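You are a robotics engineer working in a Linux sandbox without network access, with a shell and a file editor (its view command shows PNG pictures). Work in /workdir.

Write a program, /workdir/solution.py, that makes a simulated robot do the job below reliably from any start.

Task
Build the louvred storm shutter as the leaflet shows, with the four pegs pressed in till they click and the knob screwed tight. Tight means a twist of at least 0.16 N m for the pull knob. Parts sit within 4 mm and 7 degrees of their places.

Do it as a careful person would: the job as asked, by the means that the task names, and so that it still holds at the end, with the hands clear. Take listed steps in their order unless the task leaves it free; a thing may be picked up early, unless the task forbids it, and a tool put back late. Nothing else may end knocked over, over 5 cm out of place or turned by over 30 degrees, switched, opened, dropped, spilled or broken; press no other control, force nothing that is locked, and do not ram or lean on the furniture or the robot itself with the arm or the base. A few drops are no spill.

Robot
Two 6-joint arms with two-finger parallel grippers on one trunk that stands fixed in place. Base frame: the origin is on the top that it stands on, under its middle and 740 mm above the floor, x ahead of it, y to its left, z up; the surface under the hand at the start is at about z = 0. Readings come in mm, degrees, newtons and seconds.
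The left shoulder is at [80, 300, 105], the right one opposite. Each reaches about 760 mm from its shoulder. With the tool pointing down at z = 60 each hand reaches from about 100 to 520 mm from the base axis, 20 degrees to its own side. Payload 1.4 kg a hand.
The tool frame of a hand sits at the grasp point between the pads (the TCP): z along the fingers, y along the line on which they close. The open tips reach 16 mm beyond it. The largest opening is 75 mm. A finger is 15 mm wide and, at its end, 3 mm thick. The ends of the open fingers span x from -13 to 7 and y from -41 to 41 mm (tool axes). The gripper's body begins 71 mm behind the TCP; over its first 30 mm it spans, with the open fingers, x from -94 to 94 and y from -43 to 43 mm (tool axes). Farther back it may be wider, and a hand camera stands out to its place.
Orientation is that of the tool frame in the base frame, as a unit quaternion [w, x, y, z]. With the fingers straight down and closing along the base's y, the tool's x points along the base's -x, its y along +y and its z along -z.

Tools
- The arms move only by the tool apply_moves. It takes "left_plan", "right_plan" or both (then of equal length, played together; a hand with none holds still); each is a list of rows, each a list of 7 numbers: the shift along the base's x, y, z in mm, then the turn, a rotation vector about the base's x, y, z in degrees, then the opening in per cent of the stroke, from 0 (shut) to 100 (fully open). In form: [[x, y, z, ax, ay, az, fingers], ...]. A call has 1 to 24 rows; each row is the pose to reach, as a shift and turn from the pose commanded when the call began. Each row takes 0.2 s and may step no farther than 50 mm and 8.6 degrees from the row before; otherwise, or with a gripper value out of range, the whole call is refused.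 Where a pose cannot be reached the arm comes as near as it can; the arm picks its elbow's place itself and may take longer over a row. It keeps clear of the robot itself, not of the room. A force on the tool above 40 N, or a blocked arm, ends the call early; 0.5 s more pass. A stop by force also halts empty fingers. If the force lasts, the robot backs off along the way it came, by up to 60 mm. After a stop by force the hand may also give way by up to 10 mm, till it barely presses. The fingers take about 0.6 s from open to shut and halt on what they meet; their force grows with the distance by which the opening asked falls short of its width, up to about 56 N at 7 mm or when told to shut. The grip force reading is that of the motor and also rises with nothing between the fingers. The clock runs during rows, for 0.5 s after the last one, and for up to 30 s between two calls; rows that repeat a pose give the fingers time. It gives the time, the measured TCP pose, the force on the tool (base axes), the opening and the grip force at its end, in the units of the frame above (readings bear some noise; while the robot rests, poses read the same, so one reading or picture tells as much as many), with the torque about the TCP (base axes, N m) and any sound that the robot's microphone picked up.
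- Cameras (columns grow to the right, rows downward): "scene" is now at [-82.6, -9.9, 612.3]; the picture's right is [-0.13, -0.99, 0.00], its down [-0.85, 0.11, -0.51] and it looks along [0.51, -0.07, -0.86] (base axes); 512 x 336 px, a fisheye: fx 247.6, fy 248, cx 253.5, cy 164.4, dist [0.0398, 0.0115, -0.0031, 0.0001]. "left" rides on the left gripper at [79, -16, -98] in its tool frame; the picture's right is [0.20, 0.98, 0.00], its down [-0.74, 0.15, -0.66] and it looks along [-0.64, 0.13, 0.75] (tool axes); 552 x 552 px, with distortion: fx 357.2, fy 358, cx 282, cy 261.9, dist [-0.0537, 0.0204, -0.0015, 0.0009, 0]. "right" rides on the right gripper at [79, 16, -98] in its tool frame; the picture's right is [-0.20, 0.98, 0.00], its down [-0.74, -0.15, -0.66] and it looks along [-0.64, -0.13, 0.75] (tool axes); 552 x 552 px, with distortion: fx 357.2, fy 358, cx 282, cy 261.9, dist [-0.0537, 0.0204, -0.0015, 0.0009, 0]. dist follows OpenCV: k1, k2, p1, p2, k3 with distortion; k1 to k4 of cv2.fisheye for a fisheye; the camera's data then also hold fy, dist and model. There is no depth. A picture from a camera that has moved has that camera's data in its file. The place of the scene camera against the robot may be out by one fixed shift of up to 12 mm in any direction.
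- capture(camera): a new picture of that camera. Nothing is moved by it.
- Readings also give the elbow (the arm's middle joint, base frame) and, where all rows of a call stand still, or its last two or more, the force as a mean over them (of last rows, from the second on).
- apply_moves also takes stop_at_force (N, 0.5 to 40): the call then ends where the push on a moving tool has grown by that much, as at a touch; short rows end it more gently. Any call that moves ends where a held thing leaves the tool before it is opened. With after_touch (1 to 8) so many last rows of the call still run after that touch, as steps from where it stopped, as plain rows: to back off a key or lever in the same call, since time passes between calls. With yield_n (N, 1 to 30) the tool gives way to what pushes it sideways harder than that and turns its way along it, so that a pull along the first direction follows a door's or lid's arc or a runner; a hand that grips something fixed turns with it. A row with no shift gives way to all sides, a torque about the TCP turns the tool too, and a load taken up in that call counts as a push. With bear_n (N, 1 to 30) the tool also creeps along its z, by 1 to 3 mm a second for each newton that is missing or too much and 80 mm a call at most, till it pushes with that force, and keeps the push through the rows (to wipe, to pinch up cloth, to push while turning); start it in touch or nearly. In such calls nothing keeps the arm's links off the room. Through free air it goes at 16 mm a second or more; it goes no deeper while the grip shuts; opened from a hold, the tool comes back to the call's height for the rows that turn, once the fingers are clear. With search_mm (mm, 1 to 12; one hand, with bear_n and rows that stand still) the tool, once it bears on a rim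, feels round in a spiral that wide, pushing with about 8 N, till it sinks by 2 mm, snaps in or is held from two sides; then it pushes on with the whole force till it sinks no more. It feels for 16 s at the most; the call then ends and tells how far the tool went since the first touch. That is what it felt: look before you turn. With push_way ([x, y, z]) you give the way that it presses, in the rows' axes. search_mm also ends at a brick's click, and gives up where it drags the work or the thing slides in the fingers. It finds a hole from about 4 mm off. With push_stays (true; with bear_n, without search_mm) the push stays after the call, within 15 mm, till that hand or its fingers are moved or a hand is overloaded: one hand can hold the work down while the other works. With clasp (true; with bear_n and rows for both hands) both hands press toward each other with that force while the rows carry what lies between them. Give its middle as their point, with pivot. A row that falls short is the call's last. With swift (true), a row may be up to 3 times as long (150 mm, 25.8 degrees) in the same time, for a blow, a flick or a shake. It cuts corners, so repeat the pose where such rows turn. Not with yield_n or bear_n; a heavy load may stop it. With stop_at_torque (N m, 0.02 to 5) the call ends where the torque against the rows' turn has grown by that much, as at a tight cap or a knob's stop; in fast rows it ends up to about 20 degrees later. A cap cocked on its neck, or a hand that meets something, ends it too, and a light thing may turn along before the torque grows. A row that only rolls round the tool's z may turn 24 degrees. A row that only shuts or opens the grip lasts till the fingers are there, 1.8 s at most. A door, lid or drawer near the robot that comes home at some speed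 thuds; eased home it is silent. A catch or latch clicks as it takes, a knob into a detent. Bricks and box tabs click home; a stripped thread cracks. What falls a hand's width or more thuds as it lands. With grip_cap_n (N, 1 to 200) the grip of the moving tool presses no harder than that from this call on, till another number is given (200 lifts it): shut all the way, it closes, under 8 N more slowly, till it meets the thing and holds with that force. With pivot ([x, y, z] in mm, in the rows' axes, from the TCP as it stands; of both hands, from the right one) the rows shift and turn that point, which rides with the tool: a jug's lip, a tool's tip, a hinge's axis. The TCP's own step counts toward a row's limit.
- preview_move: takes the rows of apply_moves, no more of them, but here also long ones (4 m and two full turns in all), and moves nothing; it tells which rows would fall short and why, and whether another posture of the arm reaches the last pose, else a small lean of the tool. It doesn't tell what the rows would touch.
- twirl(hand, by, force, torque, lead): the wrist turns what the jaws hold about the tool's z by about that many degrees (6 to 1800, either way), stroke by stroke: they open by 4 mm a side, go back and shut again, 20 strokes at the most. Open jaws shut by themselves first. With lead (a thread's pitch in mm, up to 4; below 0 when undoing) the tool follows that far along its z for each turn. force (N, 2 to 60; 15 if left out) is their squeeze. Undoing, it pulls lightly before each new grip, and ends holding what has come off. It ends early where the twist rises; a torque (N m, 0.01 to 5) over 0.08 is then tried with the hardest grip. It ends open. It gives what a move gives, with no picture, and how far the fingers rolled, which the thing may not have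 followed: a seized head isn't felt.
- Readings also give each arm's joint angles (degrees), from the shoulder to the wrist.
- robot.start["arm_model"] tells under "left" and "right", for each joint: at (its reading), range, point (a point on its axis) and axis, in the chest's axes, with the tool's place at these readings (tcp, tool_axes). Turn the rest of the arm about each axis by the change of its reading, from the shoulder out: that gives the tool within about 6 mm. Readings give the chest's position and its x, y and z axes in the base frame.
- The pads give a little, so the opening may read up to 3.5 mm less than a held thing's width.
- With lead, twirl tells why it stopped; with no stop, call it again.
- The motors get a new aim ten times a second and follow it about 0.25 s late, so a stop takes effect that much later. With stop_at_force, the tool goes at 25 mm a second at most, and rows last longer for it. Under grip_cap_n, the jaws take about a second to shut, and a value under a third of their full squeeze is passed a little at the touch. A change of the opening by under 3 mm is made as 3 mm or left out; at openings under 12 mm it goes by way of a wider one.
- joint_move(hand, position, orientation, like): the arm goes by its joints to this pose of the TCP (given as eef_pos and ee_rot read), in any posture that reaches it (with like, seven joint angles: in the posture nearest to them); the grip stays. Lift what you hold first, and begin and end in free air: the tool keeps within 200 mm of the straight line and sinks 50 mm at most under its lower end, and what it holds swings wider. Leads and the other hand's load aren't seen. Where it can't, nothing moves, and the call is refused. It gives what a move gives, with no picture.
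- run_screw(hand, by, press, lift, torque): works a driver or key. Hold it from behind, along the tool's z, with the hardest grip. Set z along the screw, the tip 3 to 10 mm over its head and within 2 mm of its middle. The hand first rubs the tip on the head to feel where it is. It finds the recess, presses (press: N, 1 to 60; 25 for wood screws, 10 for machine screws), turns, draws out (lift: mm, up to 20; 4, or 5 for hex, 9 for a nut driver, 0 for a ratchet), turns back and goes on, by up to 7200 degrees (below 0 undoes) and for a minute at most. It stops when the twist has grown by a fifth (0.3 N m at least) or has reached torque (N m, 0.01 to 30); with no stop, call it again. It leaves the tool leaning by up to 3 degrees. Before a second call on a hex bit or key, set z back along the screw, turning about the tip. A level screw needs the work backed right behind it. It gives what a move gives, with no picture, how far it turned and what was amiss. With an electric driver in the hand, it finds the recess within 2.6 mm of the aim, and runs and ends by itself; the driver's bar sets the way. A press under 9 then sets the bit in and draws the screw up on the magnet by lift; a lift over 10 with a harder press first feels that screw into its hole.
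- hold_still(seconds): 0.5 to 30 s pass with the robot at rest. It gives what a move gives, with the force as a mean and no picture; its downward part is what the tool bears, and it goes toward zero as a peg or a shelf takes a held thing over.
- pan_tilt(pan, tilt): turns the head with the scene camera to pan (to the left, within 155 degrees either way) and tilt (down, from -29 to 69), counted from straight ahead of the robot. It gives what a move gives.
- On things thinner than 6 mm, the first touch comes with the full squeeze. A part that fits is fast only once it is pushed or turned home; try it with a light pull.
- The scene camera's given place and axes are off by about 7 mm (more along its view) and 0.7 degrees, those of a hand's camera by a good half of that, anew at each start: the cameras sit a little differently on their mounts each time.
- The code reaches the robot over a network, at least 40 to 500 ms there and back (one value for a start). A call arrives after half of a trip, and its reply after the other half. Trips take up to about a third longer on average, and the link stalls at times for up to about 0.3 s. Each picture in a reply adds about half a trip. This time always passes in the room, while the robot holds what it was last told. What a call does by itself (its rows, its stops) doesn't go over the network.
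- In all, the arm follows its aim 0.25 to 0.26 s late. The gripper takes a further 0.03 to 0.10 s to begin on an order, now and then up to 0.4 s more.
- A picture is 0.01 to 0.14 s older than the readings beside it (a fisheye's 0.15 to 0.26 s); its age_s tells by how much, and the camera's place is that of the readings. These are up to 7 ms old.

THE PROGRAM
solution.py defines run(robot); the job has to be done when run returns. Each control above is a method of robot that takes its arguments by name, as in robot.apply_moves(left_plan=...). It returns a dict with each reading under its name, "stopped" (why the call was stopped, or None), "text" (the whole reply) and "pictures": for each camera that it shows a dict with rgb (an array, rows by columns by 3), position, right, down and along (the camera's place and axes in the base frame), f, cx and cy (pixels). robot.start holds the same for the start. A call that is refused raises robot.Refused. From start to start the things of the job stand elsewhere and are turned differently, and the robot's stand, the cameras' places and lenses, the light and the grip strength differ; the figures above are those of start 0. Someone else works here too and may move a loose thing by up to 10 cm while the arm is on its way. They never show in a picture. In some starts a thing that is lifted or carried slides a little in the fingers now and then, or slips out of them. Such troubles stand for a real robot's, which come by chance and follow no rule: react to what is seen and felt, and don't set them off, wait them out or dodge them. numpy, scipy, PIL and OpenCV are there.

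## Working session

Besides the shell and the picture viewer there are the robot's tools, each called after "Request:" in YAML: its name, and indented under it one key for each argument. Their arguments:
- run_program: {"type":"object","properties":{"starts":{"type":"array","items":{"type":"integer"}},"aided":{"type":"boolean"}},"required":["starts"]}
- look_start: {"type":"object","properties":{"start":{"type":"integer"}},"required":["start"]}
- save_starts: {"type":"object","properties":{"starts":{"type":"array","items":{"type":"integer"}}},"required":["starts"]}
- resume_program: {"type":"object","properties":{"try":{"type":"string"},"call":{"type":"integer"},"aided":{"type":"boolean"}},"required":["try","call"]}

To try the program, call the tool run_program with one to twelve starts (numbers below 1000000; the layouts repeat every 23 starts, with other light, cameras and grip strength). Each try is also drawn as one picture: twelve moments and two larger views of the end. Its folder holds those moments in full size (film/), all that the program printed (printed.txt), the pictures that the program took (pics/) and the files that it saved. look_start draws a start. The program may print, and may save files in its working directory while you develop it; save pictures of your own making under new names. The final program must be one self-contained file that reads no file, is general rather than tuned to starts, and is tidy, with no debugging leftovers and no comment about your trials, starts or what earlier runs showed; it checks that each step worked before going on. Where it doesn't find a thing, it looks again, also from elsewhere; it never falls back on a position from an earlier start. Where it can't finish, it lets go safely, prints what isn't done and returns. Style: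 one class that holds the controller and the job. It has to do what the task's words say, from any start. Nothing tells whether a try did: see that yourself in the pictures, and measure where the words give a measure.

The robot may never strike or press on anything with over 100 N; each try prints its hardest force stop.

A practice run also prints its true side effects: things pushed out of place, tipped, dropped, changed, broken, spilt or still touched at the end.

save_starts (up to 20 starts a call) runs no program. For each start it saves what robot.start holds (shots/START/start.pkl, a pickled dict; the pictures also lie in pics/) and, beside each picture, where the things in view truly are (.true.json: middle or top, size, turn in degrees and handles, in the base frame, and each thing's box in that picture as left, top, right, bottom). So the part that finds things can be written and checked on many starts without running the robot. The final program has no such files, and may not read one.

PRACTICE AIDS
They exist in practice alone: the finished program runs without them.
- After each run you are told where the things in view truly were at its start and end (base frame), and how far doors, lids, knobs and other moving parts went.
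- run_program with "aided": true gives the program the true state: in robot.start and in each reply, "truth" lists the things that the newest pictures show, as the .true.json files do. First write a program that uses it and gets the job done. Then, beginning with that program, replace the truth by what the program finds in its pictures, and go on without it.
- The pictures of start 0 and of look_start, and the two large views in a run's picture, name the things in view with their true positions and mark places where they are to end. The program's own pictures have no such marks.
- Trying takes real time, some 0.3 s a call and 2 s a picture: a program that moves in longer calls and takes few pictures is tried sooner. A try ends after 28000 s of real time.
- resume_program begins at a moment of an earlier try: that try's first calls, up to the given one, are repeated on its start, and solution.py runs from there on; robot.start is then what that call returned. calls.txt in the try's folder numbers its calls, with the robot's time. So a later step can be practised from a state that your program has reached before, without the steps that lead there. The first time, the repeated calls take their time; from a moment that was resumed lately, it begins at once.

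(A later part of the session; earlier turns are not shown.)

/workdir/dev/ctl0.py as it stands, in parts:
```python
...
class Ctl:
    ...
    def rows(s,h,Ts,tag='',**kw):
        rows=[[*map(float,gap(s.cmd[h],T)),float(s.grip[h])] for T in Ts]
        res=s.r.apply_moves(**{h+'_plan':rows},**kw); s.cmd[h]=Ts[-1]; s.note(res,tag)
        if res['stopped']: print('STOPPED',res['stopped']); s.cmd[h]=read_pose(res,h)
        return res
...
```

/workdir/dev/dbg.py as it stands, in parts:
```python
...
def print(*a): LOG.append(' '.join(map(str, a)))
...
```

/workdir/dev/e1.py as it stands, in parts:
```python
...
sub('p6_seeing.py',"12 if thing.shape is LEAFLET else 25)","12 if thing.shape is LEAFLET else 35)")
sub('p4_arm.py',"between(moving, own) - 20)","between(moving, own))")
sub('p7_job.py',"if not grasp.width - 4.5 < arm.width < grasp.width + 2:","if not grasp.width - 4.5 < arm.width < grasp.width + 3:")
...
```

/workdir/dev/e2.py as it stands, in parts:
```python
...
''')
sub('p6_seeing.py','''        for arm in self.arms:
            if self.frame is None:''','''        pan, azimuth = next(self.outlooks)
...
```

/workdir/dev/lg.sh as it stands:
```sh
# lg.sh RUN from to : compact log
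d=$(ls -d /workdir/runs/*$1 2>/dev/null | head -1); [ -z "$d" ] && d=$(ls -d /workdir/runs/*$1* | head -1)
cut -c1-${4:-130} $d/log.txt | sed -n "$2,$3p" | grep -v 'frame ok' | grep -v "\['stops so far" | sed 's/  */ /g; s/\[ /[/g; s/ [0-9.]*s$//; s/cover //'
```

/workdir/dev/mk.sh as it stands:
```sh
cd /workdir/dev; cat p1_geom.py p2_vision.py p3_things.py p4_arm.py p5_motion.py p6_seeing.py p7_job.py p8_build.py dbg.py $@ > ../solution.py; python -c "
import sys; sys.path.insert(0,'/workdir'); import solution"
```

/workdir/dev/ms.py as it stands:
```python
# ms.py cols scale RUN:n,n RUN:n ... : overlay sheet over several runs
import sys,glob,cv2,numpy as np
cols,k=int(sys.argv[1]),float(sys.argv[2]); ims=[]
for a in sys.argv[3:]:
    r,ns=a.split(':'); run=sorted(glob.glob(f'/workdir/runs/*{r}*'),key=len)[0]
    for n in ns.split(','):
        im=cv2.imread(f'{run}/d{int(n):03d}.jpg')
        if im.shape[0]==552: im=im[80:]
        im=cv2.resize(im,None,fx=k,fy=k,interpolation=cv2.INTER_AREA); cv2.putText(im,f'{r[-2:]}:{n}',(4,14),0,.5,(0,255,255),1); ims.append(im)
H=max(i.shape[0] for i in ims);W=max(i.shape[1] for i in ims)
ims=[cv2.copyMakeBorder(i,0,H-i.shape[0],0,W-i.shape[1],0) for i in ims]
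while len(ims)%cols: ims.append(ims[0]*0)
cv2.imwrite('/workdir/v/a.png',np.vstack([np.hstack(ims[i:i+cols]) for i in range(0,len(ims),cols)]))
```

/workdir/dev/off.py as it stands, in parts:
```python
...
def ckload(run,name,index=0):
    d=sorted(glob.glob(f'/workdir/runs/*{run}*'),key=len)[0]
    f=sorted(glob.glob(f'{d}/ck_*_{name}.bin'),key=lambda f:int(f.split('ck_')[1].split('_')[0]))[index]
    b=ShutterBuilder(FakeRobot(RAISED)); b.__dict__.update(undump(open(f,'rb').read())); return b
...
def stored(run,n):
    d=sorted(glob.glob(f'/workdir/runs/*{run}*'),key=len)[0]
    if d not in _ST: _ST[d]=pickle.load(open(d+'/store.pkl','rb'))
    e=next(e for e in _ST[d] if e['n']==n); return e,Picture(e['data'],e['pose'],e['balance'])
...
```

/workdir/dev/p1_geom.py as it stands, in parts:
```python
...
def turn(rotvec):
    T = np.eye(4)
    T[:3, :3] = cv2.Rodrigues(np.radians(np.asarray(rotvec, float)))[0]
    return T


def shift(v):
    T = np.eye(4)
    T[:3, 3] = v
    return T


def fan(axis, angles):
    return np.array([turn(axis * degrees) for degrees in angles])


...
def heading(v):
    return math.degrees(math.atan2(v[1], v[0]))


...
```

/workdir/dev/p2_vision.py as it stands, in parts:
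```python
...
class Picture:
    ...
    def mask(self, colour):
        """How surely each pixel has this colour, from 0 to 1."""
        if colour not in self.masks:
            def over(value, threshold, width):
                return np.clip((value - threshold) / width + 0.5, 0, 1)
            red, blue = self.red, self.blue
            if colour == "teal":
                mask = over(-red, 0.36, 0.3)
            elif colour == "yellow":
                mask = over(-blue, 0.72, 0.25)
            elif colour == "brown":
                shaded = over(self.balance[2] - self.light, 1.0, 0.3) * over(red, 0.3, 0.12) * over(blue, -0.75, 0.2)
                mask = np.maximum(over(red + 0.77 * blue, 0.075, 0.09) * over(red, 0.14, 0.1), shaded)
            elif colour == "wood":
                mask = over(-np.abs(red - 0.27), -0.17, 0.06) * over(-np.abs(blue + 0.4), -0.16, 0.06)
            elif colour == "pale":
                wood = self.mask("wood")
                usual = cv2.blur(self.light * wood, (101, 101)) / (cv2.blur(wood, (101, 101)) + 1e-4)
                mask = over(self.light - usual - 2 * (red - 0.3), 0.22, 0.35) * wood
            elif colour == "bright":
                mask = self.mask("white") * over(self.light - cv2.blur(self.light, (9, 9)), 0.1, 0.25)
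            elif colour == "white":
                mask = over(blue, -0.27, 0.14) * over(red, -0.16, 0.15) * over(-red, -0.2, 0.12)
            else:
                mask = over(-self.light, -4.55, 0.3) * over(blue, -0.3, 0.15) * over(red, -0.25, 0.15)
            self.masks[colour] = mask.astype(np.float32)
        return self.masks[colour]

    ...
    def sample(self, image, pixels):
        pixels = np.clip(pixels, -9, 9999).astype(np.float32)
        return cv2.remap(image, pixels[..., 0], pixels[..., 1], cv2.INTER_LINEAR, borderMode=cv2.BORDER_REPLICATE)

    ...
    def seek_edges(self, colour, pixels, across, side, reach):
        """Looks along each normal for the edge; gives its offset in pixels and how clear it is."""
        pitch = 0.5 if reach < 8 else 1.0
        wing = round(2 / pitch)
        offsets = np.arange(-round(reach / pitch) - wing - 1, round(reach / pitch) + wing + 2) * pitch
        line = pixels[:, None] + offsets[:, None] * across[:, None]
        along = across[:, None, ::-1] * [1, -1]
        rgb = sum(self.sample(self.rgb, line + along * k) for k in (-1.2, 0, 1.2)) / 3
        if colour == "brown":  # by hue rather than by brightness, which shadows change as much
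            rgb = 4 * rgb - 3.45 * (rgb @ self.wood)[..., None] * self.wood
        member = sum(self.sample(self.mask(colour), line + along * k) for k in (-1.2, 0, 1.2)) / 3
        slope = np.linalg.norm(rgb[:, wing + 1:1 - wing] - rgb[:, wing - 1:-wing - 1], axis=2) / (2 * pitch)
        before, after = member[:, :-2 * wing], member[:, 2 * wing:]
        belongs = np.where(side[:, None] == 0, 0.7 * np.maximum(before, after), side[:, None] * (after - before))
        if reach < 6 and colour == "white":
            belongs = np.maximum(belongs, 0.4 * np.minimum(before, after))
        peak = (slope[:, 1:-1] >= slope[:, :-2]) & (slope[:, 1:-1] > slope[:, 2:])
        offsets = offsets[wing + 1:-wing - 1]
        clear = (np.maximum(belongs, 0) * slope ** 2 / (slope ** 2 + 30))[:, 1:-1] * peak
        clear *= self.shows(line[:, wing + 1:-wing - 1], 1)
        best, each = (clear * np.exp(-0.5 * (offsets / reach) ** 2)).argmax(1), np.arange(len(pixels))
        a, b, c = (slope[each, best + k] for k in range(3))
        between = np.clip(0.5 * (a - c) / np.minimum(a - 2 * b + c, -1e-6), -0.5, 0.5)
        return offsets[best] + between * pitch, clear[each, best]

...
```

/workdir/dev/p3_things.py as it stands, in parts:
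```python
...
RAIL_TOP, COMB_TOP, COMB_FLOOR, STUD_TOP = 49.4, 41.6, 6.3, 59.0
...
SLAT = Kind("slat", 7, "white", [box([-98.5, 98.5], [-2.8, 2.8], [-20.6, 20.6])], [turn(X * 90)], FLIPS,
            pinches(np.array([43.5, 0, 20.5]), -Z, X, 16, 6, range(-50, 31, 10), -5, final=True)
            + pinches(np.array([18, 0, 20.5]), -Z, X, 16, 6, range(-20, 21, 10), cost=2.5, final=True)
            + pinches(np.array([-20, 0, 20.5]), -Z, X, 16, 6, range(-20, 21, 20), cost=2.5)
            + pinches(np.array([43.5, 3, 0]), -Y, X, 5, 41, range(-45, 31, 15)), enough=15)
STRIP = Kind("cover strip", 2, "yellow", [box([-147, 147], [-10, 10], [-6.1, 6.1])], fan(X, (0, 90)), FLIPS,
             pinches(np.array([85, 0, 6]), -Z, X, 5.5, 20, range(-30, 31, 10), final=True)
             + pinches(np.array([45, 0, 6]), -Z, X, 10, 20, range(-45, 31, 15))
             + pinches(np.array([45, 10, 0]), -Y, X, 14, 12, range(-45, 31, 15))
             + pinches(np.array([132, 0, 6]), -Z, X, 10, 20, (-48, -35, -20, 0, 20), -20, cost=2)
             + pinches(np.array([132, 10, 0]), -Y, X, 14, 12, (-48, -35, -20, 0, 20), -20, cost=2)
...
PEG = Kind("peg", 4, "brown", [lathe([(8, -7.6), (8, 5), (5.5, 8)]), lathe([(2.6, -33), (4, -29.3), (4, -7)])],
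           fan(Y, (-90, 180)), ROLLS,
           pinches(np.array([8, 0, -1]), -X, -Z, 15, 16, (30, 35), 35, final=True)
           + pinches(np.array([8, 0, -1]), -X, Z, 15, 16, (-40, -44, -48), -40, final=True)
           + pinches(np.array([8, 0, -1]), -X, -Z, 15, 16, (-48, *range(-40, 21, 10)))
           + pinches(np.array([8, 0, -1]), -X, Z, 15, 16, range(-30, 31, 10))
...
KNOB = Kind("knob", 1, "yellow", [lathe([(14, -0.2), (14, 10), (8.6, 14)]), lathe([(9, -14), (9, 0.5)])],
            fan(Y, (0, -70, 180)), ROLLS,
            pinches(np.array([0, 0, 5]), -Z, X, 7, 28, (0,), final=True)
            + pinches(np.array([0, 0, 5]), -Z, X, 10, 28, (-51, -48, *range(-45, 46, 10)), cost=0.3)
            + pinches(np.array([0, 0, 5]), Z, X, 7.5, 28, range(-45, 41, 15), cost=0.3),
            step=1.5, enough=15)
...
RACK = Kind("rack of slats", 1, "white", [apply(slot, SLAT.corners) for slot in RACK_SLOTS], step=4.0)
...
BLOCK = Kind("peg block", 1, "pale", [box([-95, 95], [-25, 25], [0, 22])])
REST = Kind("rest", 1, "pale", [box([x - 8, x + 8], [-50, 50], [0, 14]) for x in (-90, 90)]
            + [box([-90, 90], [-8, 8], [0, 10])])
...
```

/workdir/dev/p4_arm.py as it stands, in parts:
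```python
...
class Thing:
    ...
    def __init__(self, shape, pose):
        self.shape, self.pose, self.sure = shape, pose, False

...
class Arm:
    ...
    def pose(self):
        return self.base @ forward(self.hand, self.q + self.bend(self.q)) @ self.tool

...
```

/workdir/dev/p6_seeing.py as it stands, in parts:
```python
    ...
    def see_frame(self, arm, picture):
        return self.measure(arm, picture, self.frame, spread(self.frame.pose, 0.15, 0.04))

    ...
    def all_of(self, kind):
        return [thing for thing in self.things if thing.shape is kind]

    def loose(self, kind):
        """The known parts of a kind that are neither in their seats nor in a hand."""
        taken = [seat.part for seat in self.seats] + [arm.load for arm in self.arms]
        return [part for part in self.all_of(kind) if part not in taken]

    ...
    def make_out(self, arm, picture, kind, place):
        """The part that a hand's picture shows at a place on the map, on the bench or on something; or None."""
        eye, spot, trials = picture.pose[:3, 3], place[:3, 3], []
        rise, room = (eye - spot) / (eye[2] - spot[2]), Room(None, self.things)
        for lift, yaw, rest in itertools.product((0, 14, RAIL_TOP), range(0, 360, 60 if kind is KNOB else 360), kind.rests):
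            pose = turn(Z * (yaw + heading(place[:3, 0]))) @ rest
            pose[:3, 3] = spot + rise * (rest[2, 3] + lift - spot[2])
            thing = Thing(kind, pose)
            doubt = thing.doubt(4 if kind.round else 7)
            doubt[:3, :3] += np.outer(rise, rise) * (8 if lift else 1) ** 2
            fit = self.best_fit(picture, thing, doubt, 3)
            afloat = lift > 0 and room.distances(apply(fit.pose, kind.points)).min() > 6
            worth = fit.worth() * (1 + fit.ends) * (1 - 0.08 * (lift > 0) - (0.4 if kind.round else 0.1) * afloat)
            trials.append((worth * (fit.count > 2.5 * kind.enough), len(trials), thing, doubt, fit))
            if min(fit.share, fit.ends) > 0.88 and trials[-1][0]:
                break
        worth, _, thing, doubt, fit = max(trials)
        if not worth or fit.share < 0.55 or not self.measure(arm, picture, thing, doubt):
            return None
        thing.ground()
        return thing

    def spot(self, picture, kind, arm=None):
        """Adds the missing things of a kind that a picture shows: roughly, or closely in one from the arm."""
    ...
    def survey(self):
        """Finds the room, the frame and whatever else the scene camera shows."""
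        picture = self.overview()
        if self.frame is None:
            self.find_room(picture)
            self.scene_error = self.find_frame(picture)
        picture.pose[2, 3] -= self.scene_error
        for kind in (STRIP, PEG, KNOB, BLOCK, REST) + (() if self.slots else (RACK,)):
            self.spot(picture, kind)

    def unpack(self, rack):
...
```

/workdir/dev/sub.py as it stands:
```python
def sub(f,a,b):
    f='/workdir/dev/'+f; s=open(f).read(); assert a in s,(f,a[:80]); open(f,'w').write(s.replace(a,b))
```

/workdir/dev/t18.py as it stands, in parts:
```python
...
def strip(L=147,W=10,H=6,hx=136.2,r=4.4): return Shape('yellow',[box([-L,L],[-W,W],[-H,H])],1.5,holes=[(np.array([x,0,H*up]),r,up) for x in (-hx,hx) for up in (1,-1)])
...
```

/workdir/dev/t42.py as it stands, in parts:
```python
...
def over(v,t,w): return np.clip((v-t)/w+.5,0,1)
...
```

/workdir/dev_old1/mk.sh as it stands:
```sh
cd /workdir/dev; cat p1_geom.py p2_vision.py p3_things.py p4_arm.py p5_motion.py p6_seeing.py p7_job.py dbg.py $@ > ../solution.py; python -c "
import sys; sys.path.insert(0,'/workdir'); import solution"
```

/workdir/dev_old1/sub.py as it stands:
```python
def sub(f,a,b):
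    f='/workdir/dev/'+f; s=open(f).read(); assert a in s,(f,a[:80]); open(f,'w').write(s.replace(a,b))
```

```bash
cd /workdir/dev; cat > e3.py <<'E'
from sub import sub
sub('p2_vision.py','''            elif colour == "brown":
                shaded = over(self.balance[2] - self.light, 1.0, 0.3) * over(red, 0.3, 0.12) * over(blue, -0.75, 0.2)
                mask = np.maximum(over(red + 0.77 * blue, 0.075, 0.09) * over(red, 0.14, 0.1), shaded)
''','''            elif colour in ("brown", "dark brown"):
                mask = over(red + 0.77 * blue, 0.075, 0.09) * over(red, 0.14, 0.1)
                if self.fisheye or colour == "dark brown":
                    dark = over(self.balance[2] - self.light, 1.0, 0.3)
                    mask = np.maximum(mask, dark * over(red, 0.3, 0.12) * over(blue, -0.75, 0.2))
''')
sub('p2_vision.py','''        member = sum(self.sample(self.mask(colour), line + along * k) for k in (-1.2, 0, 1.2)) / 3
        slope = np.linalg.norm(rgb[:, wing + 1:1 - wing] - rgb[:, wing - 1:-wing - 1], axis=2) / (2 * pitch)
        before, after = member[:, :-2 * wing], member[:, 2 * wing:]
        belongs = np.where(side[:, None] == 0, 0.7 * np.maximum(before, after), side[:, None] * (after - before))
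        if reach < 6 and colour == "white":
            belongs = np.maximum(belongs, 0.4 * np.minimum(before, after))
''','''        slope, belongs = np.linalg.norm(rgb[:, wing + 1:1 - wing] - rgb[:, wing - 1:-wing - 1], axis=2) / (2 * pitch), 0
        for shade in (colour, "dark brown") if colour == "brown" else (colour,):
            member = sum(self.sample(self.mask(shade), line + along * k) for k in (-1.2, 0, 1.2)) / 3
            before, after = member[:, :-2 * wing], member[:, 2 * wing:]
            belongs = np.maximum(belongs, np.where(side[:, None], side[:, None] * (after - before), 0.7 * np.maximum(before, after)))
        if reach < 6 and colour == "white":
            belongs = np.maximum(belongs, 0.4 * np.minimum(before, after))
''')
sub('p2_vision.py','(np.maximum(belongs, 0) * slope','(belongs * slope')
E
python e3.py; sed -i 's/return dict(A=.*/return dict(F=base)/' t42.py; (python t42.py 036_start46 036_start47 036_start49 036_start52 036_start54 > o1.txt & python t42.py 036_start55 036_start56 036_start57 036_start58 036_start59 >o2.txt; wait); cat o1.txt o2.txt
cat > t43.py <<'E'
# t43 RUN seat idx kind n,n,n : re-run spot on stored pictures
from off import *
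b=ckload(sys.argv[1],sys.argv[2],int(sys.argv[3])); kind={'peg':PEG,'strip':STRIP,'knob':KNOB,'slat':SLAT}[sys.argv[4]]; V=len(sys.argv)>6
real=b.best_fit
def bf(*a,**k):
    f=real(*a,**k)
    if V: print(f'{f.share:.2f}/{f.ends:.1f} n{f.count}',f.pose[:3,3].round(),end=' | ')
    return f
b.best_fit=bf
for n in map(int,sys.argv[5].split(',')):
    for k in b.loose(kind): b.things.remove(k)
    e,p=stored(sys.argv[1],n); a=b.arms[e['hand']=='right']; a.q=e['q']; a.width=e['width']; a.load=None; p.pose=a.pose()@a.mount
    b.see_frame(a,p); b.spot(p,kind,a); print('\n>',n,[(t.pose[:3,3].round().tolist(),t.pose[2,2].round(1),round(float(t.score),2)) for t in b.loose(kind)])
if V: print([(getattr(t.shape,'name','?'),t.pose[:3,3].round().tolist(),t.sure) for t in b.things if t.shape in (REST,BLOCK)])
E
python t43.py 036_start54 peg4 1 peg 152,153,154,155,157,159 | grep '>';  python t43.py 036_start58 coverstrip1 0 strip 80 v
```

```text
036_start46 88 mean [0.82] p10 [0.67] <.55 [2]
036_start47 46 mean [0.77] p10 [0.6] <.55 [5]
036_start49 82 mean [0.75] p10 [0.43] <.55 [13]
036_start52 86 mean [0.79] p10 [0.66] <.55 [2]
036_start54 61 mean [0.75] p10 [0.54] <.55 [7]
036_start55 56 mean [0.75] p10 [0.57] <.55 [4]
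036_start56 70 mean [0.85] p10 [0.68] <.55 [0]
036_start57 74 mean [0.84] p10 [0.67] <.55 [1]
036_start58 51 mean [0.81] p10 [0.59] <.55 [2]
036_start59 87 mean [0.8] p10 [0.64] <.55 [6]
> 152 [([358.0, -261.0, 8.0], np.float64(-0.0), 0.83)]
> 153 [([360.0, -262.0, 8.0], np.float64(-0.0), 0.8)]
> 154 [([359.0, -262.0, 8.0], np.float64(-0.0), 0.78)]
> 155 [([359.0, -260.0, 8.0], np.float64(-0.0), 0.8)]
> 157 [([361.0, -260.0, 8.0], np.float64(-0.0), 0.78)]
0.85/0.9 n357 [318.  34.  -2.] | 0.78/0.4 n118 [ 355. -214.    6.] | 0.57/0.1 n96 [ 359. -211.   10.] | 0.99/1.0 n153 [ 347. -215.   20.] | 0.70/0.3 n125 [ 355. -215.   20.] | 0.84/0.6 n151 [ 337. -271.    9.] | 0.01/0.0 n2 [ 336. -272.   10.] | 0.89/0.2 n147 [ 335. -270.   17.] | 0.01/0.0 n2 [ 336. -270.   24.] | 0.53/0.0 n73 [ 336. -266.   56.] | 0.37/0.0 n81 [ 336. -262.   59.] | 0.84/0.6 n150 [ 337. -271.    9.] | 
> 80 [([346.0, -215.0, 20.0], np.float64(1.0), 0.9), ([337.0, -271.0, 9.0], np.float64(1.0), 0.83)]
[('peg block', [300.0, -352.0, 0.0], False), ('rest', [-80.0, 106.0, 0.0], False)]Traceback (most recent call last):
  File "/workdir/dev/t43.py", line 12, in <module>
    e,p=stored(sys.argv[1],n); a=b.arms[e['hand']=='right']; a.q=e['q']; a.width=e['width']; a.load=None; p.pose=a.pose()@a.mount
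        ~~~~~~^^^^^^^^^^^^^^^
  File "/workdir/dev/off.py", line 63, in stored
    e=next(e for e in _ST[d] if e['n']==n); return e,Picture(e['data'],e['pose'],e['balance'])
StopIteration
```

```bash
cd /workdir/dev; cat > e4.py <<'E'
from sub import sub
sub('p6_seeing.py','''        for lift, yaw, rest in itertools.product((0, 14, RAIL_TOP), range(0, 360, 60 if kind is KNOB else 360), kind.rests):
            pose = turn(Z * (yaw + heading(place[:3, 0]))) @ rest
            pose[:3, 3] = spot + rise * (rest[2, 3] + lift - spot[2])
''','''        variants = fan(Z, range(0, 360, 60 if kind is KNOB else 360)) if kind.round else [shift(X * mm) for mm in (0, -9, 9)]
        for variant, lift, rest in itertools.product(variants, (0, 14, RAIL_TOP), kind.rests):
            pose = place @ variant @ rest
            pose[:3, 3] += rise * (rest[2, 3] + lift - spot[2]) - Z * rest[2, 3]
''')
sub('p6_seeing.py','''        for kind in (STRIP, PEG, KNOB, BLOCK, REST) + (() if self.slots else (RACK,)):
            self.spot(picture, kind)
''','''        for kind in (STRIP, PEG, KNOB) + (() if self.slots else (RACK,)):
            self.spot(picture, kind)
        for kind in (BLOCK, REST):
            known = self.all_of(kind)
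            self.things = [thing for thing in self.things if thing.shape is not kind]
            self.spot(picture, kind)
            if known and (known[0].sure or all(thing.score < known[0].score for thing in self.all_of(kind))):
                self.things = [thing for thing in self.things if thing.shape is not kind] + known
''')
sub('p4_arm.py','self.shape, self.pose, self.sure = shape, pose, False','self.shape, self.pose, self.sure, self.score = shape, pose, False, 0.0')
E
python e4.py; python t43.py 036_start58 coverstrip1 0 strip 80,82,84 | grep '>'; sh lg.sh 036_start52 572 632 | grep -v -E 'frame NO|balks' | head -44
```

```text
> 80 [([346.0, -215.0, 20.0], np.float64(1.0), 0.9), ([345.0, -269.0, 19.0], np.float64(1.0), 0.83)]
> 82 [([348.0, -215.0, 22.0], np.float64(1.0), 0.97), ([347.0, -270.0, 21.0], np.float64(1.0), 0.96)]
> 84 [([346.0, -269.0, 21.0], np.float64(1.0), 0.96), ([346.0, -215.0, 21.0], np.float64(1.0), 0.84)]
 plan @[511. -630.]>R7>@[214. 12.]>L1>@[222. -125.] t1516
 #156 r peg ok n96 0.78/0.8 x7 d [-2.6 -0. -1.3 -4.2 0.3 -0.1]
 #157 r peg ok n98 0.80/0.8 x2 d [-0.2 0. -0.8 0.1 -0.1 -0.2]
 #158 r peg* ok n71 0.81/0.8 x2 d [1.3 -0.4 -0.5 0. 0.1 -0.1]
 plan @[497. -620.]>Rh>@[212. -8.]>L1>@[222. -125.] t1561
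 #159 r peg* ok n72 0.83/0.8 x1 d [0.1 0.1 -0. 0.1 -0. 0.1]
 #160 r peg ok n85 0.77/0.7 x7 d [2.1 -0.4 -0.2 -1.9 -5.6 -2.5]
 plan @[214. -7.]>L1>@[222. -125.] t1578
 #161 l peg ok n59 0.66/0.7 x6 d [-1.4 -0.8 -0.1 -0.3 -2.2 1.6]
 #162 l peg ok n63 0.80/0.8 x3 d [-0.6 -0.3 -0.2 0. -0.3 0.2]
SETBACK something is in the way of the left hand
peg 3 t1596 call1473
 look_at [212. -8. 8.] peg
 forget peg [212. -8. 8.]
 #163 r peg ok n77 0.70/0.7 x6 d [-0.6 -2.3 -0.2 1.4 0.2 -4.1]
 plan @[211. -8.]>L2>@[222. -125.] t1609
 #164 l peg ok n46 0.71/0.7 x7 d [-1.2 -2.9 0.8 -0.6 -1.3 -1.3]
 #165 l peg ok n41 0.76/0.7 x3 d [-0.2 -0.6 0.8 -0.3 -0.4 -0.1]
 #166 l peg* ok n20 0.80/0.8 x4 d [0.4 0.4 0.7 0.1 -0.1 0. ]
 plan @[228. 4.]>Lh>@[222. -125.] t1644
 #167 l peg* NO n13 0.59/0.5 x4 d [0.3 0.4 0.3 -0.1 0.1 -0. ]
 #167 l peg* ok n20 0.95/0.9 x1 d [-0.2 0.7 1.4 -0.8 6.2 -3.9]
 miss 24.4 [-3.31 -1.35 -23.06 -0.9 -6.78 4.51]
SETBACK the peg does not line up
peg 3 t1665 call1512
 plan @[225. -126.]>Lh>@[222. -125.] t1665
 #168 l peg* ok n19 0.90/0.9 x1 d [0. -0. -0. 0.1 -0.1 0. ]
 miss 23.1 [-2.33 1.09 -22.77 -1.34 -0.41 0.17]
SETBACK the peg does not line up
 forget peg [264. 48. 20.]
peg 3 t1693 call1529
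 look_at [264. 48. 10.] None
 #169 l peg ok n85 0.97/1.0 x1 d [-0.1 -1.3 -0.1 -5. 4.9 3. ]
 plan @[258. 49.]>L2>@[222. -125.] t1698
 #170 l peg ok n59 0.88/0.9 x1 d [-0.1 -0.5 -0.8 -1.3 0.3 -0.3]
 #171 l peg ok n48 0.89/0.9 x1 d [-0.1 -0.3 -0.1 0.3 0.1 -0.1]
 #172 l peg* NO n22 0.71/0.6 x4 d [-0.6 0.9 1.6 0. 0. -0. ]
 #172 l peg* NO n27 0.71/0.7 x14 d [-1.2 1.4 1.9 0.1 0.8 -0.5]
 #172 l peg* ok n22 0.71/0.6 x4 d [-0.6 0.9 1.6 0. 0. -0. ]
 plan @[251. 66.]>Lh>@[222. -125.] t1722
 #173 l peg* ok n28 0.82/0.9 x1 d [0. 0. -0. -0.4 0.3 0. ]
 miss 27.9 [-3.97 0.84 -27.37 -0.91 -0.82 0.22]
SETBACK the peg does not line up
peg 3 t1740 call1563
```

```bash
cd /workdir/dev; grep -E '^t(158[0-9]|159[0-6]|164[4-9]|165[0-9]|166[0-9]|167[0-9])' ../runs/036_start52/moves.txt | sed 's/  */ /g' | cut -c1-170; python ms.py 4 .62 036_start52:161,162,167,168
```

```text
t1582.9 r rows13 q[ -0.3 -40.1 115.4 64.6 89.9 -0.5] lead[-0.2 -0.5 -1.4 1.6 -0.9 -0.4] p[ 246. -299.7 218.6] F[0.8, 3.4, -3.8] w34.5 
t1588.2 l rows21 q[ 33.7 19.1 106.1 59.6 55.5 76.7] lead[ 0.5 0.1 2.3 -4.4 -2.6 1. ] p[252.1 19.5 73.3] F[-5.0, 4.0, -0.8] w34.5 
t1590.6 l rows6 q[ 37.9 19. 113.6 49. 54.8 83.3] lead[ 0.6 0.7 4.1 -5. -2.5 1.3] p[231.2 4.1 44.5] F[0.7, -0.1, 2.6] w34.5 
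t1593.3 l rows8 q[ 40.7 20.7 117.1 41.9 54.5 87.2] lead[ 0.6 0.9 3.8 -5. -2.5 1.2] p[219.8 -7. 22.6] F[1.1, 0.6, 3.7] w34.5 
t1596.0 l rows10 q[ 40.2 16.4 107.9 56.4 54.3 86.4] lead[-0.2 -2.4 1.9 -2.1 -2.3 -0. ] p[223.2 -10.5 81.2] F[-1.3, -1.3, -3.4] w34.5 
t1644.2 l rows10 q[ 44.3 9.2 109.1 53.8 46.9 -81.6] lead[ 0.8 -1.6 -0.3 0.5 0.1 -0.5] p[236.2 14.2 74.3] F[-0.9, 0.0, -4.2] w14.1 
t1654.4 l rows40 q[47.7 34.8 75.3 68.7 40.7 90.3] lead[ 0.8 -0.3 3.6 -4.1 -2.3 2.1] p[ 232.3 -117.4 137.7] F[-5.8, 6.3, -2.2] w14.1 
t1657.4 l rows9 q[49.4 28.5 86.8 54. 47.8 98.1] lead[ 0.8 -3.2 5. -5.7 0.3 1.9] p[ 232.2 -119.4 115.8] F[6.7, -5.1, 0.2] w14.1 
t1659.0 l rows4 q[49.5 28.3 86.9 53.9 46.4 98.2] lead[ 0.7 -3.3 5.1 -5.9 -2.3 2. ] p[ 229.5 -120.6 119.8] F[6.6, -4.4, 0.0] w14.1 
t1660.3 l rows3 q[48.7 27.8 87.1 53.9 46.2 98.4] lead[-0.1 -3.1 5.1 -6.2 -2.4 2. ] p[ 231.9 -118.8 122.9] F[6.7, -5.6, 0.0] w14.1 
t1661.6 l rows3 q[49. 27.8 87.1 53.9 45.7 98.6] lead[ 0.9 -3.1 5.2 -6.4 -2.1 1.9] p[ 231.7 -119.1 124.2] F[5.1, -3.5, 1.1] w14.1 
t1663.3 l rows5 q[49.5 27.7 87.1 53.5 47.8 98.8] lead[ 0.8 -3. 5.2 -6.2 0. 1.7] p[ 231.8 -120.1 120.3] F[6.5, -4.9, 1.2] w14.1 
t1664.9 l rows4 q[48.8 27.7 87.6 53. 45.9 97.6] lead[ 0. -3. 4.7 -5.9 -2. 0.6] p[ 230.7 -119.4 122.4] F[6.6, -5.5, 1.0] w14.1 
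t1667.7 r rows9 q[-34.6 -40.1 114.9 65.5 91.9 0.3] lead[-0.7 0.3 -1.1 -1.6 -0.7 -1. ] p[ 207.6 -412.6 219.4] F[0.8, 3.2, -4.6] w34.5 
t1670.1 l rows7 q[48.7 42.8 59.3 81.9 45.1 76.9] lead[ 0.1 -0.5 4.2 -3.6 -2.5 -0.1] p[ 231.2 -121.2 138.5] F[-8.5, 5.7, -3.1] w14.1 
t1672.6 l rows6 q[48.7 42.6 63. 77.1 44.8 77.3] lead[ 0.1 -3.9 6.5 -6.1 -2.6 1.8] p[ 233.3 -123.9 123.6] F[7.6, -6.5, 1.2] w14.1 
t1674.1 l rows4 q[48.7 42.6 63. 77.1 44.8 77.4] lead[ 0.1 -4. 6.6 -6.3 -2.6 1.7] p[ 233.3 -124. 123.7] F[7.0, -6.0, 1.6] w14.1 
t1675.6 l rows4 q[48.8 42.1 64.3 76. 44.8 77.2] lead[ 0. -3.5 5.3 -5.2 -2.6 -0.3] p[ 231.9 -123.4 121.6] F[8.0, -7.2, 0.8] w14.1 
t1676.9 l rows3 q[48.8 42.1 64.3 75.9 44.8 77.2] lead[ 0. -3.5 5.2 -5.1 -2.6 -0.3] p[ 232.1 -123.7 121.6] F[7.2, -6.5, 0.2] w14.1 
t1678.2 l rows3 q[48.8 42.1 64.3 75.9 44.8 77.2] lead[ 0. -3.5 5.2 -5.1 -2.6 -0.3] p[ 232.1 -123.7 121.6] F[6.8, -6.7, 0.5] w14.1 
t1679.5 l rows3 q[48.8 42.1 64.3 75.9 44.8 77.2] lead[ 0. -3.5 5.2 -5.1 -2.6 -0.3] p[ 232.1 -123.7 121.6] F[6.3, -5.5, 0.2] w14.1 
```

View /workdir/v/a.png

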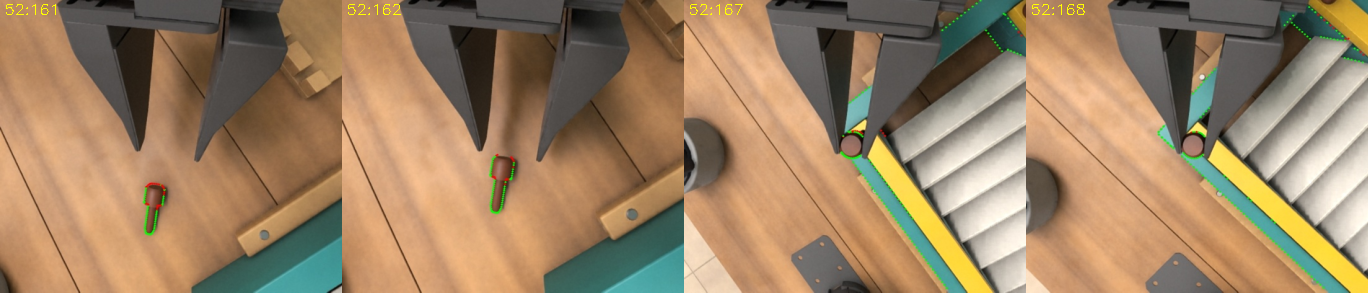

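```bash
cd /workdir/dev; cat > t44.py <<'E'
import sys,re,numpy as np
for r in sys.argv[1:]:
    H={'l':[], 'r':[]}; ev=[]
    for l in open(f'/workdir/runs/{r}/moves.txt'):
        m=re.match(r't([\d.]+) (\w) rows(\d+) q\[(.*?)\] lead\[(.*?)\] p\[(.*?)\] F\[(.*?)\] w[\d.]+(.*)',l)
        if not m: continue
        if m[8].strip() and 'snap' not in m[8]: ev.append((int(float(m[1])),m[2],m[8].strip()[:45]))
        if int(m[3])>=12: H[m[2]].append((float(m[1]),np.array(m[5].split(),float)))
    print(r,ev[:8])
    for h in H: print('  ',h,' '.join(f'{int(t)}:{np.abs(v).max():.1f}' for t,v in H[h] if np.abs(v).max()>3.0)[:200])
E
python t44.py 036_start52 036_start56 036_start59 036_start54 036_start47 036_start46; sh lg.sh 036_start56 440 450 | grep -v 'frame NO'
```

```text
036_start52 [(261, 'r', 'right hand out of reach, approached as far as'), (272, 'r', 'right hand out of reach, approached as far as'), (284, 'r', 'right hand out of reach, approached as far as')]
   l 1588:4.4 1654:4.1 1730:4.0 1784:3.6 1844:3.7
   r 
036_start56 []
   l 
   r 1062:3.3
036_start59 []
   l 1384:4.4
   r 
036_start54 []
   l 
   r 
036_start47 [(377, 'r', 'stopped in row 11 (right hand): the held thin'), (826, 'r', 'stopped in row 8 (right hand): the held thing')]
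   l 511:10.1 514:5.1 518:4.1 631:3.4 718:3.6 773:3.7 1127:4.0 1806:4.9 2233:4.6
   r 377:76.9 826:121.4 1588:3.3 1928:4.9
036_start46 [(811, 'r', 'right hand out of reach, approached as far as'), (855, 'r', 'right hand out of reach, approached as far as'), (1803, 'r', 'right hand out of reach, approached as far as')]
   l 2027:3.8 2160:3.8 2545:4.2
   r 
 plan @[486. 120.]>Lh>@[490. 354.]>L1>@[228. 379.] t1151
 #136 l peg* ok n79 0.82/0.9 x1 d [-0. 0.1 0.7 1.6 0.5 0.1]
 #137 l peg ok n98 0.84/0.9 x1 d [-0.5 -1.1 -0.2 1.7 1.4 -0.1]
 balks l [0 0 1 1] [-98. -25. 146. 78. 47. 56.]
 balks l [0 0 1 0] [-95. -28. 144. 77. 50. 62.]
 balks l [0 0 1 0] [-81. -35. 138. 80. 33. -102.]
 plan @[490. 354.]>L1>@[228. 379.] t1168
 #138 l peg ok n74 0.82/0.8 x1 d [0.7 0.7 -0.3 2.2 0.2 0.1]
 #139 l peg ok n75 0.86/0.8 x1 d [-0.3 -0.8 -0.2 0.2 -0.5 -0. ]
SETBACK something is in the way of the left hand
peg 3 t1181 call845
```

```bash
cd /workdir/dev; grep -E '^t(116[0-9]|117[0-9]|118[0-1])' ../runs/036_start56/moves.txt | sed 's/  */ /g' | cut -c1-150;  grep -E 'out of reach' ../runs/036_start*/moves.txt | sed 's/  */ /g; s/..\/runs\/036_start//; s/\/moves.txt//; s/right hand out of reach, approached as far as the arm can//; s/lead\[[^]]*\]//; s/F\[[^]]*\]//' | cut -c1-200
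```

```text
t1160.5 l rows21 q[ -8.3 30.9 77.3 66.6 100. 97.7] lead[-0.6 -1.9 1. -1. 0.7 0.6] p[495. 345.7 62.4] F[6.8, 1.8, 0.1] w14.4 
t1164.2 l rows13 q[-9.9 32.1 86.2 56.4 98.5 96.2] lead[-0.6 1.9 0.5 -0.6 -0.9 -0.7] p[491.5 352.5 17. ] F[-0.1, -0.8, 2.7] w14.4 
t1165.7 l rows4 q[-9.8 32. 86.1 56.6 98.7 96.3] lead[-0.1 -0.1 -0.1 -0.2 -0.2 -0.1] p[491.4 352.4 18. ] F[3.0, 0.5, 0.9] w34.3 
t1167.7 l rows7 q[-8.7 30.1 76.6 68.2 98.6 97.4] lead[ 0.3 -1.7 -1.4 1. -0.1 0.6] p[491.8 346.9 70.9] F[0.5, 1.4, -3.1] w34.3 
t1174.8 l rows12 q[-30.8 37.9 79.9 66.4 57.6 72.3] lead[-0.3 1.7 0.5 -0.6 -0.9 -1. ] p[479.2 390.5 64.1] F[0.6, -0.4, 2.9] w34.3 
t1176.6 l rows4 q[-28.3 38.8 85.8 58.3 57.2 75.1] lead[ 0.4 1.4 0.5 -0.9 -0.8 0.8] p[483.5 374.9 33.1] F[0.0, 1.7, 1.3] w34.3 
t1178.5 l rows5 q[-26.8 38.9 88.3 53.7 57. 77.9] lead[ 1.3 2. 1.5 -2. -0.9 0.7] p[489.8 366.2 21.6] F[0.1, 4.7, 6.7] w34.3 
t1181.0 l rows9 q[-25.7 35.1 82.6 63. 56.9 78.2] lead[ 0.2 -1.8 -1.5 1.2 -0.8 0.4] p[490.9 358.3 70.6] F[-0.9, -0.2, -3.3] w34.3 
46:t811.9 r rows3 q[-11.2 -10.3 134.8 58. 92.1 -13.3]  p[ 216.9 -338.4 36.7]  w38.0 : row 1 (row 1: the arm would meet the robot's body; short by 4.0 mm and 2.0 degrees)
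46:t855.0 r rows7 q[-11. -11.2 133.7 59.9 92. -12.7]  p[ 216.5 -336.6 44.3]  w38.0 : row 5 (row 5: the arm would meet the robot's body; short by 5.0 mm and 0.0 degrees)
46:t1803.9 r rows30 q[ 99.9 -32.1 136.8 66.3 94.2 21.2]  p[ 32.7 -159. 79.4]  w35.6 : row 4 (row 4: the arm would meet the robot's body; short by 3.0 mm and 2.0 degrees)
49:t275.5 r rows5 q[-26.2 -18.7 138.3 50.6 45.6 -13.7]  p[ 273.4 -279.5 80.5]  w5.1 : row 4 (row 4: the arm would meet the robot's body; short by 4.0 mm and 0.0 degrees)
49:t287.9 r rows5 q[-26.4 -18.7 138.3 50.3 45.9 -13.6]  p[ 274.2 -281.3 79.9]  w5.1 : row 4 (row 4: the arm would meet the robot's body; short by 5.0 mm and 0.0 degrees)
49:t300.1 r rows5 q[-26.4 -18.7 138. 50.9 45.9 -13.7]  p[ 273.6 -281.1 81.1]  w5.1 : row 4 (row 4: the arm would meet the robot's body; short by 4.0 mm and 0.0 degrees)
52:t261.9 r rows6 q[-26.1 -27.7 146.9 39. 45.9 -2.9]  p[ 261.5 -276.2 80.7]  w5.1 : row 2 (row 2: the arm would meet the robot's body; short by 3.0 mm and 1.0 degrees)
52:t272.8 r rows5 q[-26. -27.3 146.2 40.1 46.1 -3.5]  p[ 260.9 -276.4 81.4]  w5.1 : row 2 (row 2: the arm would meet the robot's body; short by 4.0 mm and 1.0 degrees)
52:t284.1 r rows6 q[-25.9 -27. 146.4 39.9 46. -3.4]  p[ 260.5 -275.5 79.9]  w5.1 : row 3 (row 3: the arm would meet the robot's body; short by 6.0 mm and 1.0 degrees)
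55:t945.0 r rows5 q[ 7.7 -15.7 138.1 60.9 89.5 8.5]  p[ 189. -274.7 40.9]  w38.2 : row 4 (row 4: the arm would meet the robot's body; short by 5.0 mm and 0.0 degrees)
55:t2132.3 r rows5 q[ 82.4 -24.8 136.4 71. 89.9 81.5]  p[ 27.2 -144.7 70.5]  w59.1 : row 2 (row 2: the arm would meet the robot's body; short by 8.0 mm and 0.0 degrees)
58:t1774.9 r rows8 q[ 63.6 -28.6 150.7 54.3 47.5 -91. ]  p[ 78. -151.5 20.3]  w33.7 : row 7 (row 7: the arm would meet the robot's body; short by 5.0 mm and 0.0 degrees)
58:t1812.1 r rows2 q[ 88.8 -31. 148.7 48.6 68.5 -62.9]  p[ 71.2 -152.6 18.3]  w33.7 : row 1 (row 1: the arm would meet the robot's body; short by 4.0 mm and 1.0 degrees)
```

```bash
cd /workdir/dev; ls; wc -l p*_*.py dbg.py; cat mk.sh
```

```text
ba.py
base.py
ck.py
ck_.py
ctl0.py
dbg.py
ds.py
dv.py
e1.py
e2.py
e3.py
e4.py
frame_ba.py
frame_fit.py
fz.py
grip.pkl
grip_ba.py
grip_fit.py
guard.pkl
guard.py
guard2.py
kin_fit.py
kin_probe.py
lagfit.py
lay0.pkl
lay1.pkl
lay10.pkl
lay11.pkl
lay12.pkl
lay13.pkl
lay14.pkl
lay15.pkl
lay16.pkl
lay17.pkl
lay18.pkl
lay19.pkl
lay2.pkl
lay20.pkl
lay21.pkl
lay22.pkl
lay3.pkl
lay4.pkl
lay5.pkl
lay6.pkl
lay7.pkl
lay8.pkl
lay9.pkl
lg.sh
mk.sh
ms.py
near_.py
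o1.txt
o2.txt
off.py
oldlay
p1_geom.py
p2_old.py
p2_vision.py
p3_things.py
p4_arm.py
p5_motion.py
p6_seeing.py
p7_job.py
p8_build.py
sheet.py
sm.py
sub.py
t1.py
t10.py
t11.py
t12.py
t13.py
t14.py
t15.py
t16.py
t17.py
t18.py
t19.py
t2.py
t20.py
t21.py
t22.py
t23.py
t24.py
t25.py
t26.py
t27.py
t28.py
t29.py
t3.py
t30.py
t31.py
t32.py
t33.py
t34.py
t35.py
t36.py
t37.py
t38.py
t39.py
t4.py
t40.py
t41.py
t42.py
t42_036_start46.pkl
t42_036_start55.pkl
t43.py
t44.py
t5.py
t6.py
t7.py
t8.py
t9.py
tl.py
tour.pkl
tour.py
truth.py
x1.py
x10.py
x11.py
x12.py
x13.py
x14.py
x15.py
x16.py
x2.py
x3.py
x4.py
x5.py
x6.py
x7.py
x8.py
x9.py
zo.py
zoom.py
   211 p1_geom.py
   257 p2_old.py
   285 p2_vision.py
   140 p3_things.py
   190 p4_arm.py
   269 p5_motion.py
   354 p6_seeing.py
   246 p7_job.py
   344 p8_build.py
   126 dbg.py
  2422 total
cd /workdir/dev; cat p1_geom.py p2_vision.py p3_things.py p4_arm.py p5_motion.py p6_seeing.py p7_job.py p8_build.py dbg.py $@ > ../solution.py; python -c "
import sys; sys.path.insert(0,'/workdir'); import solution"
```

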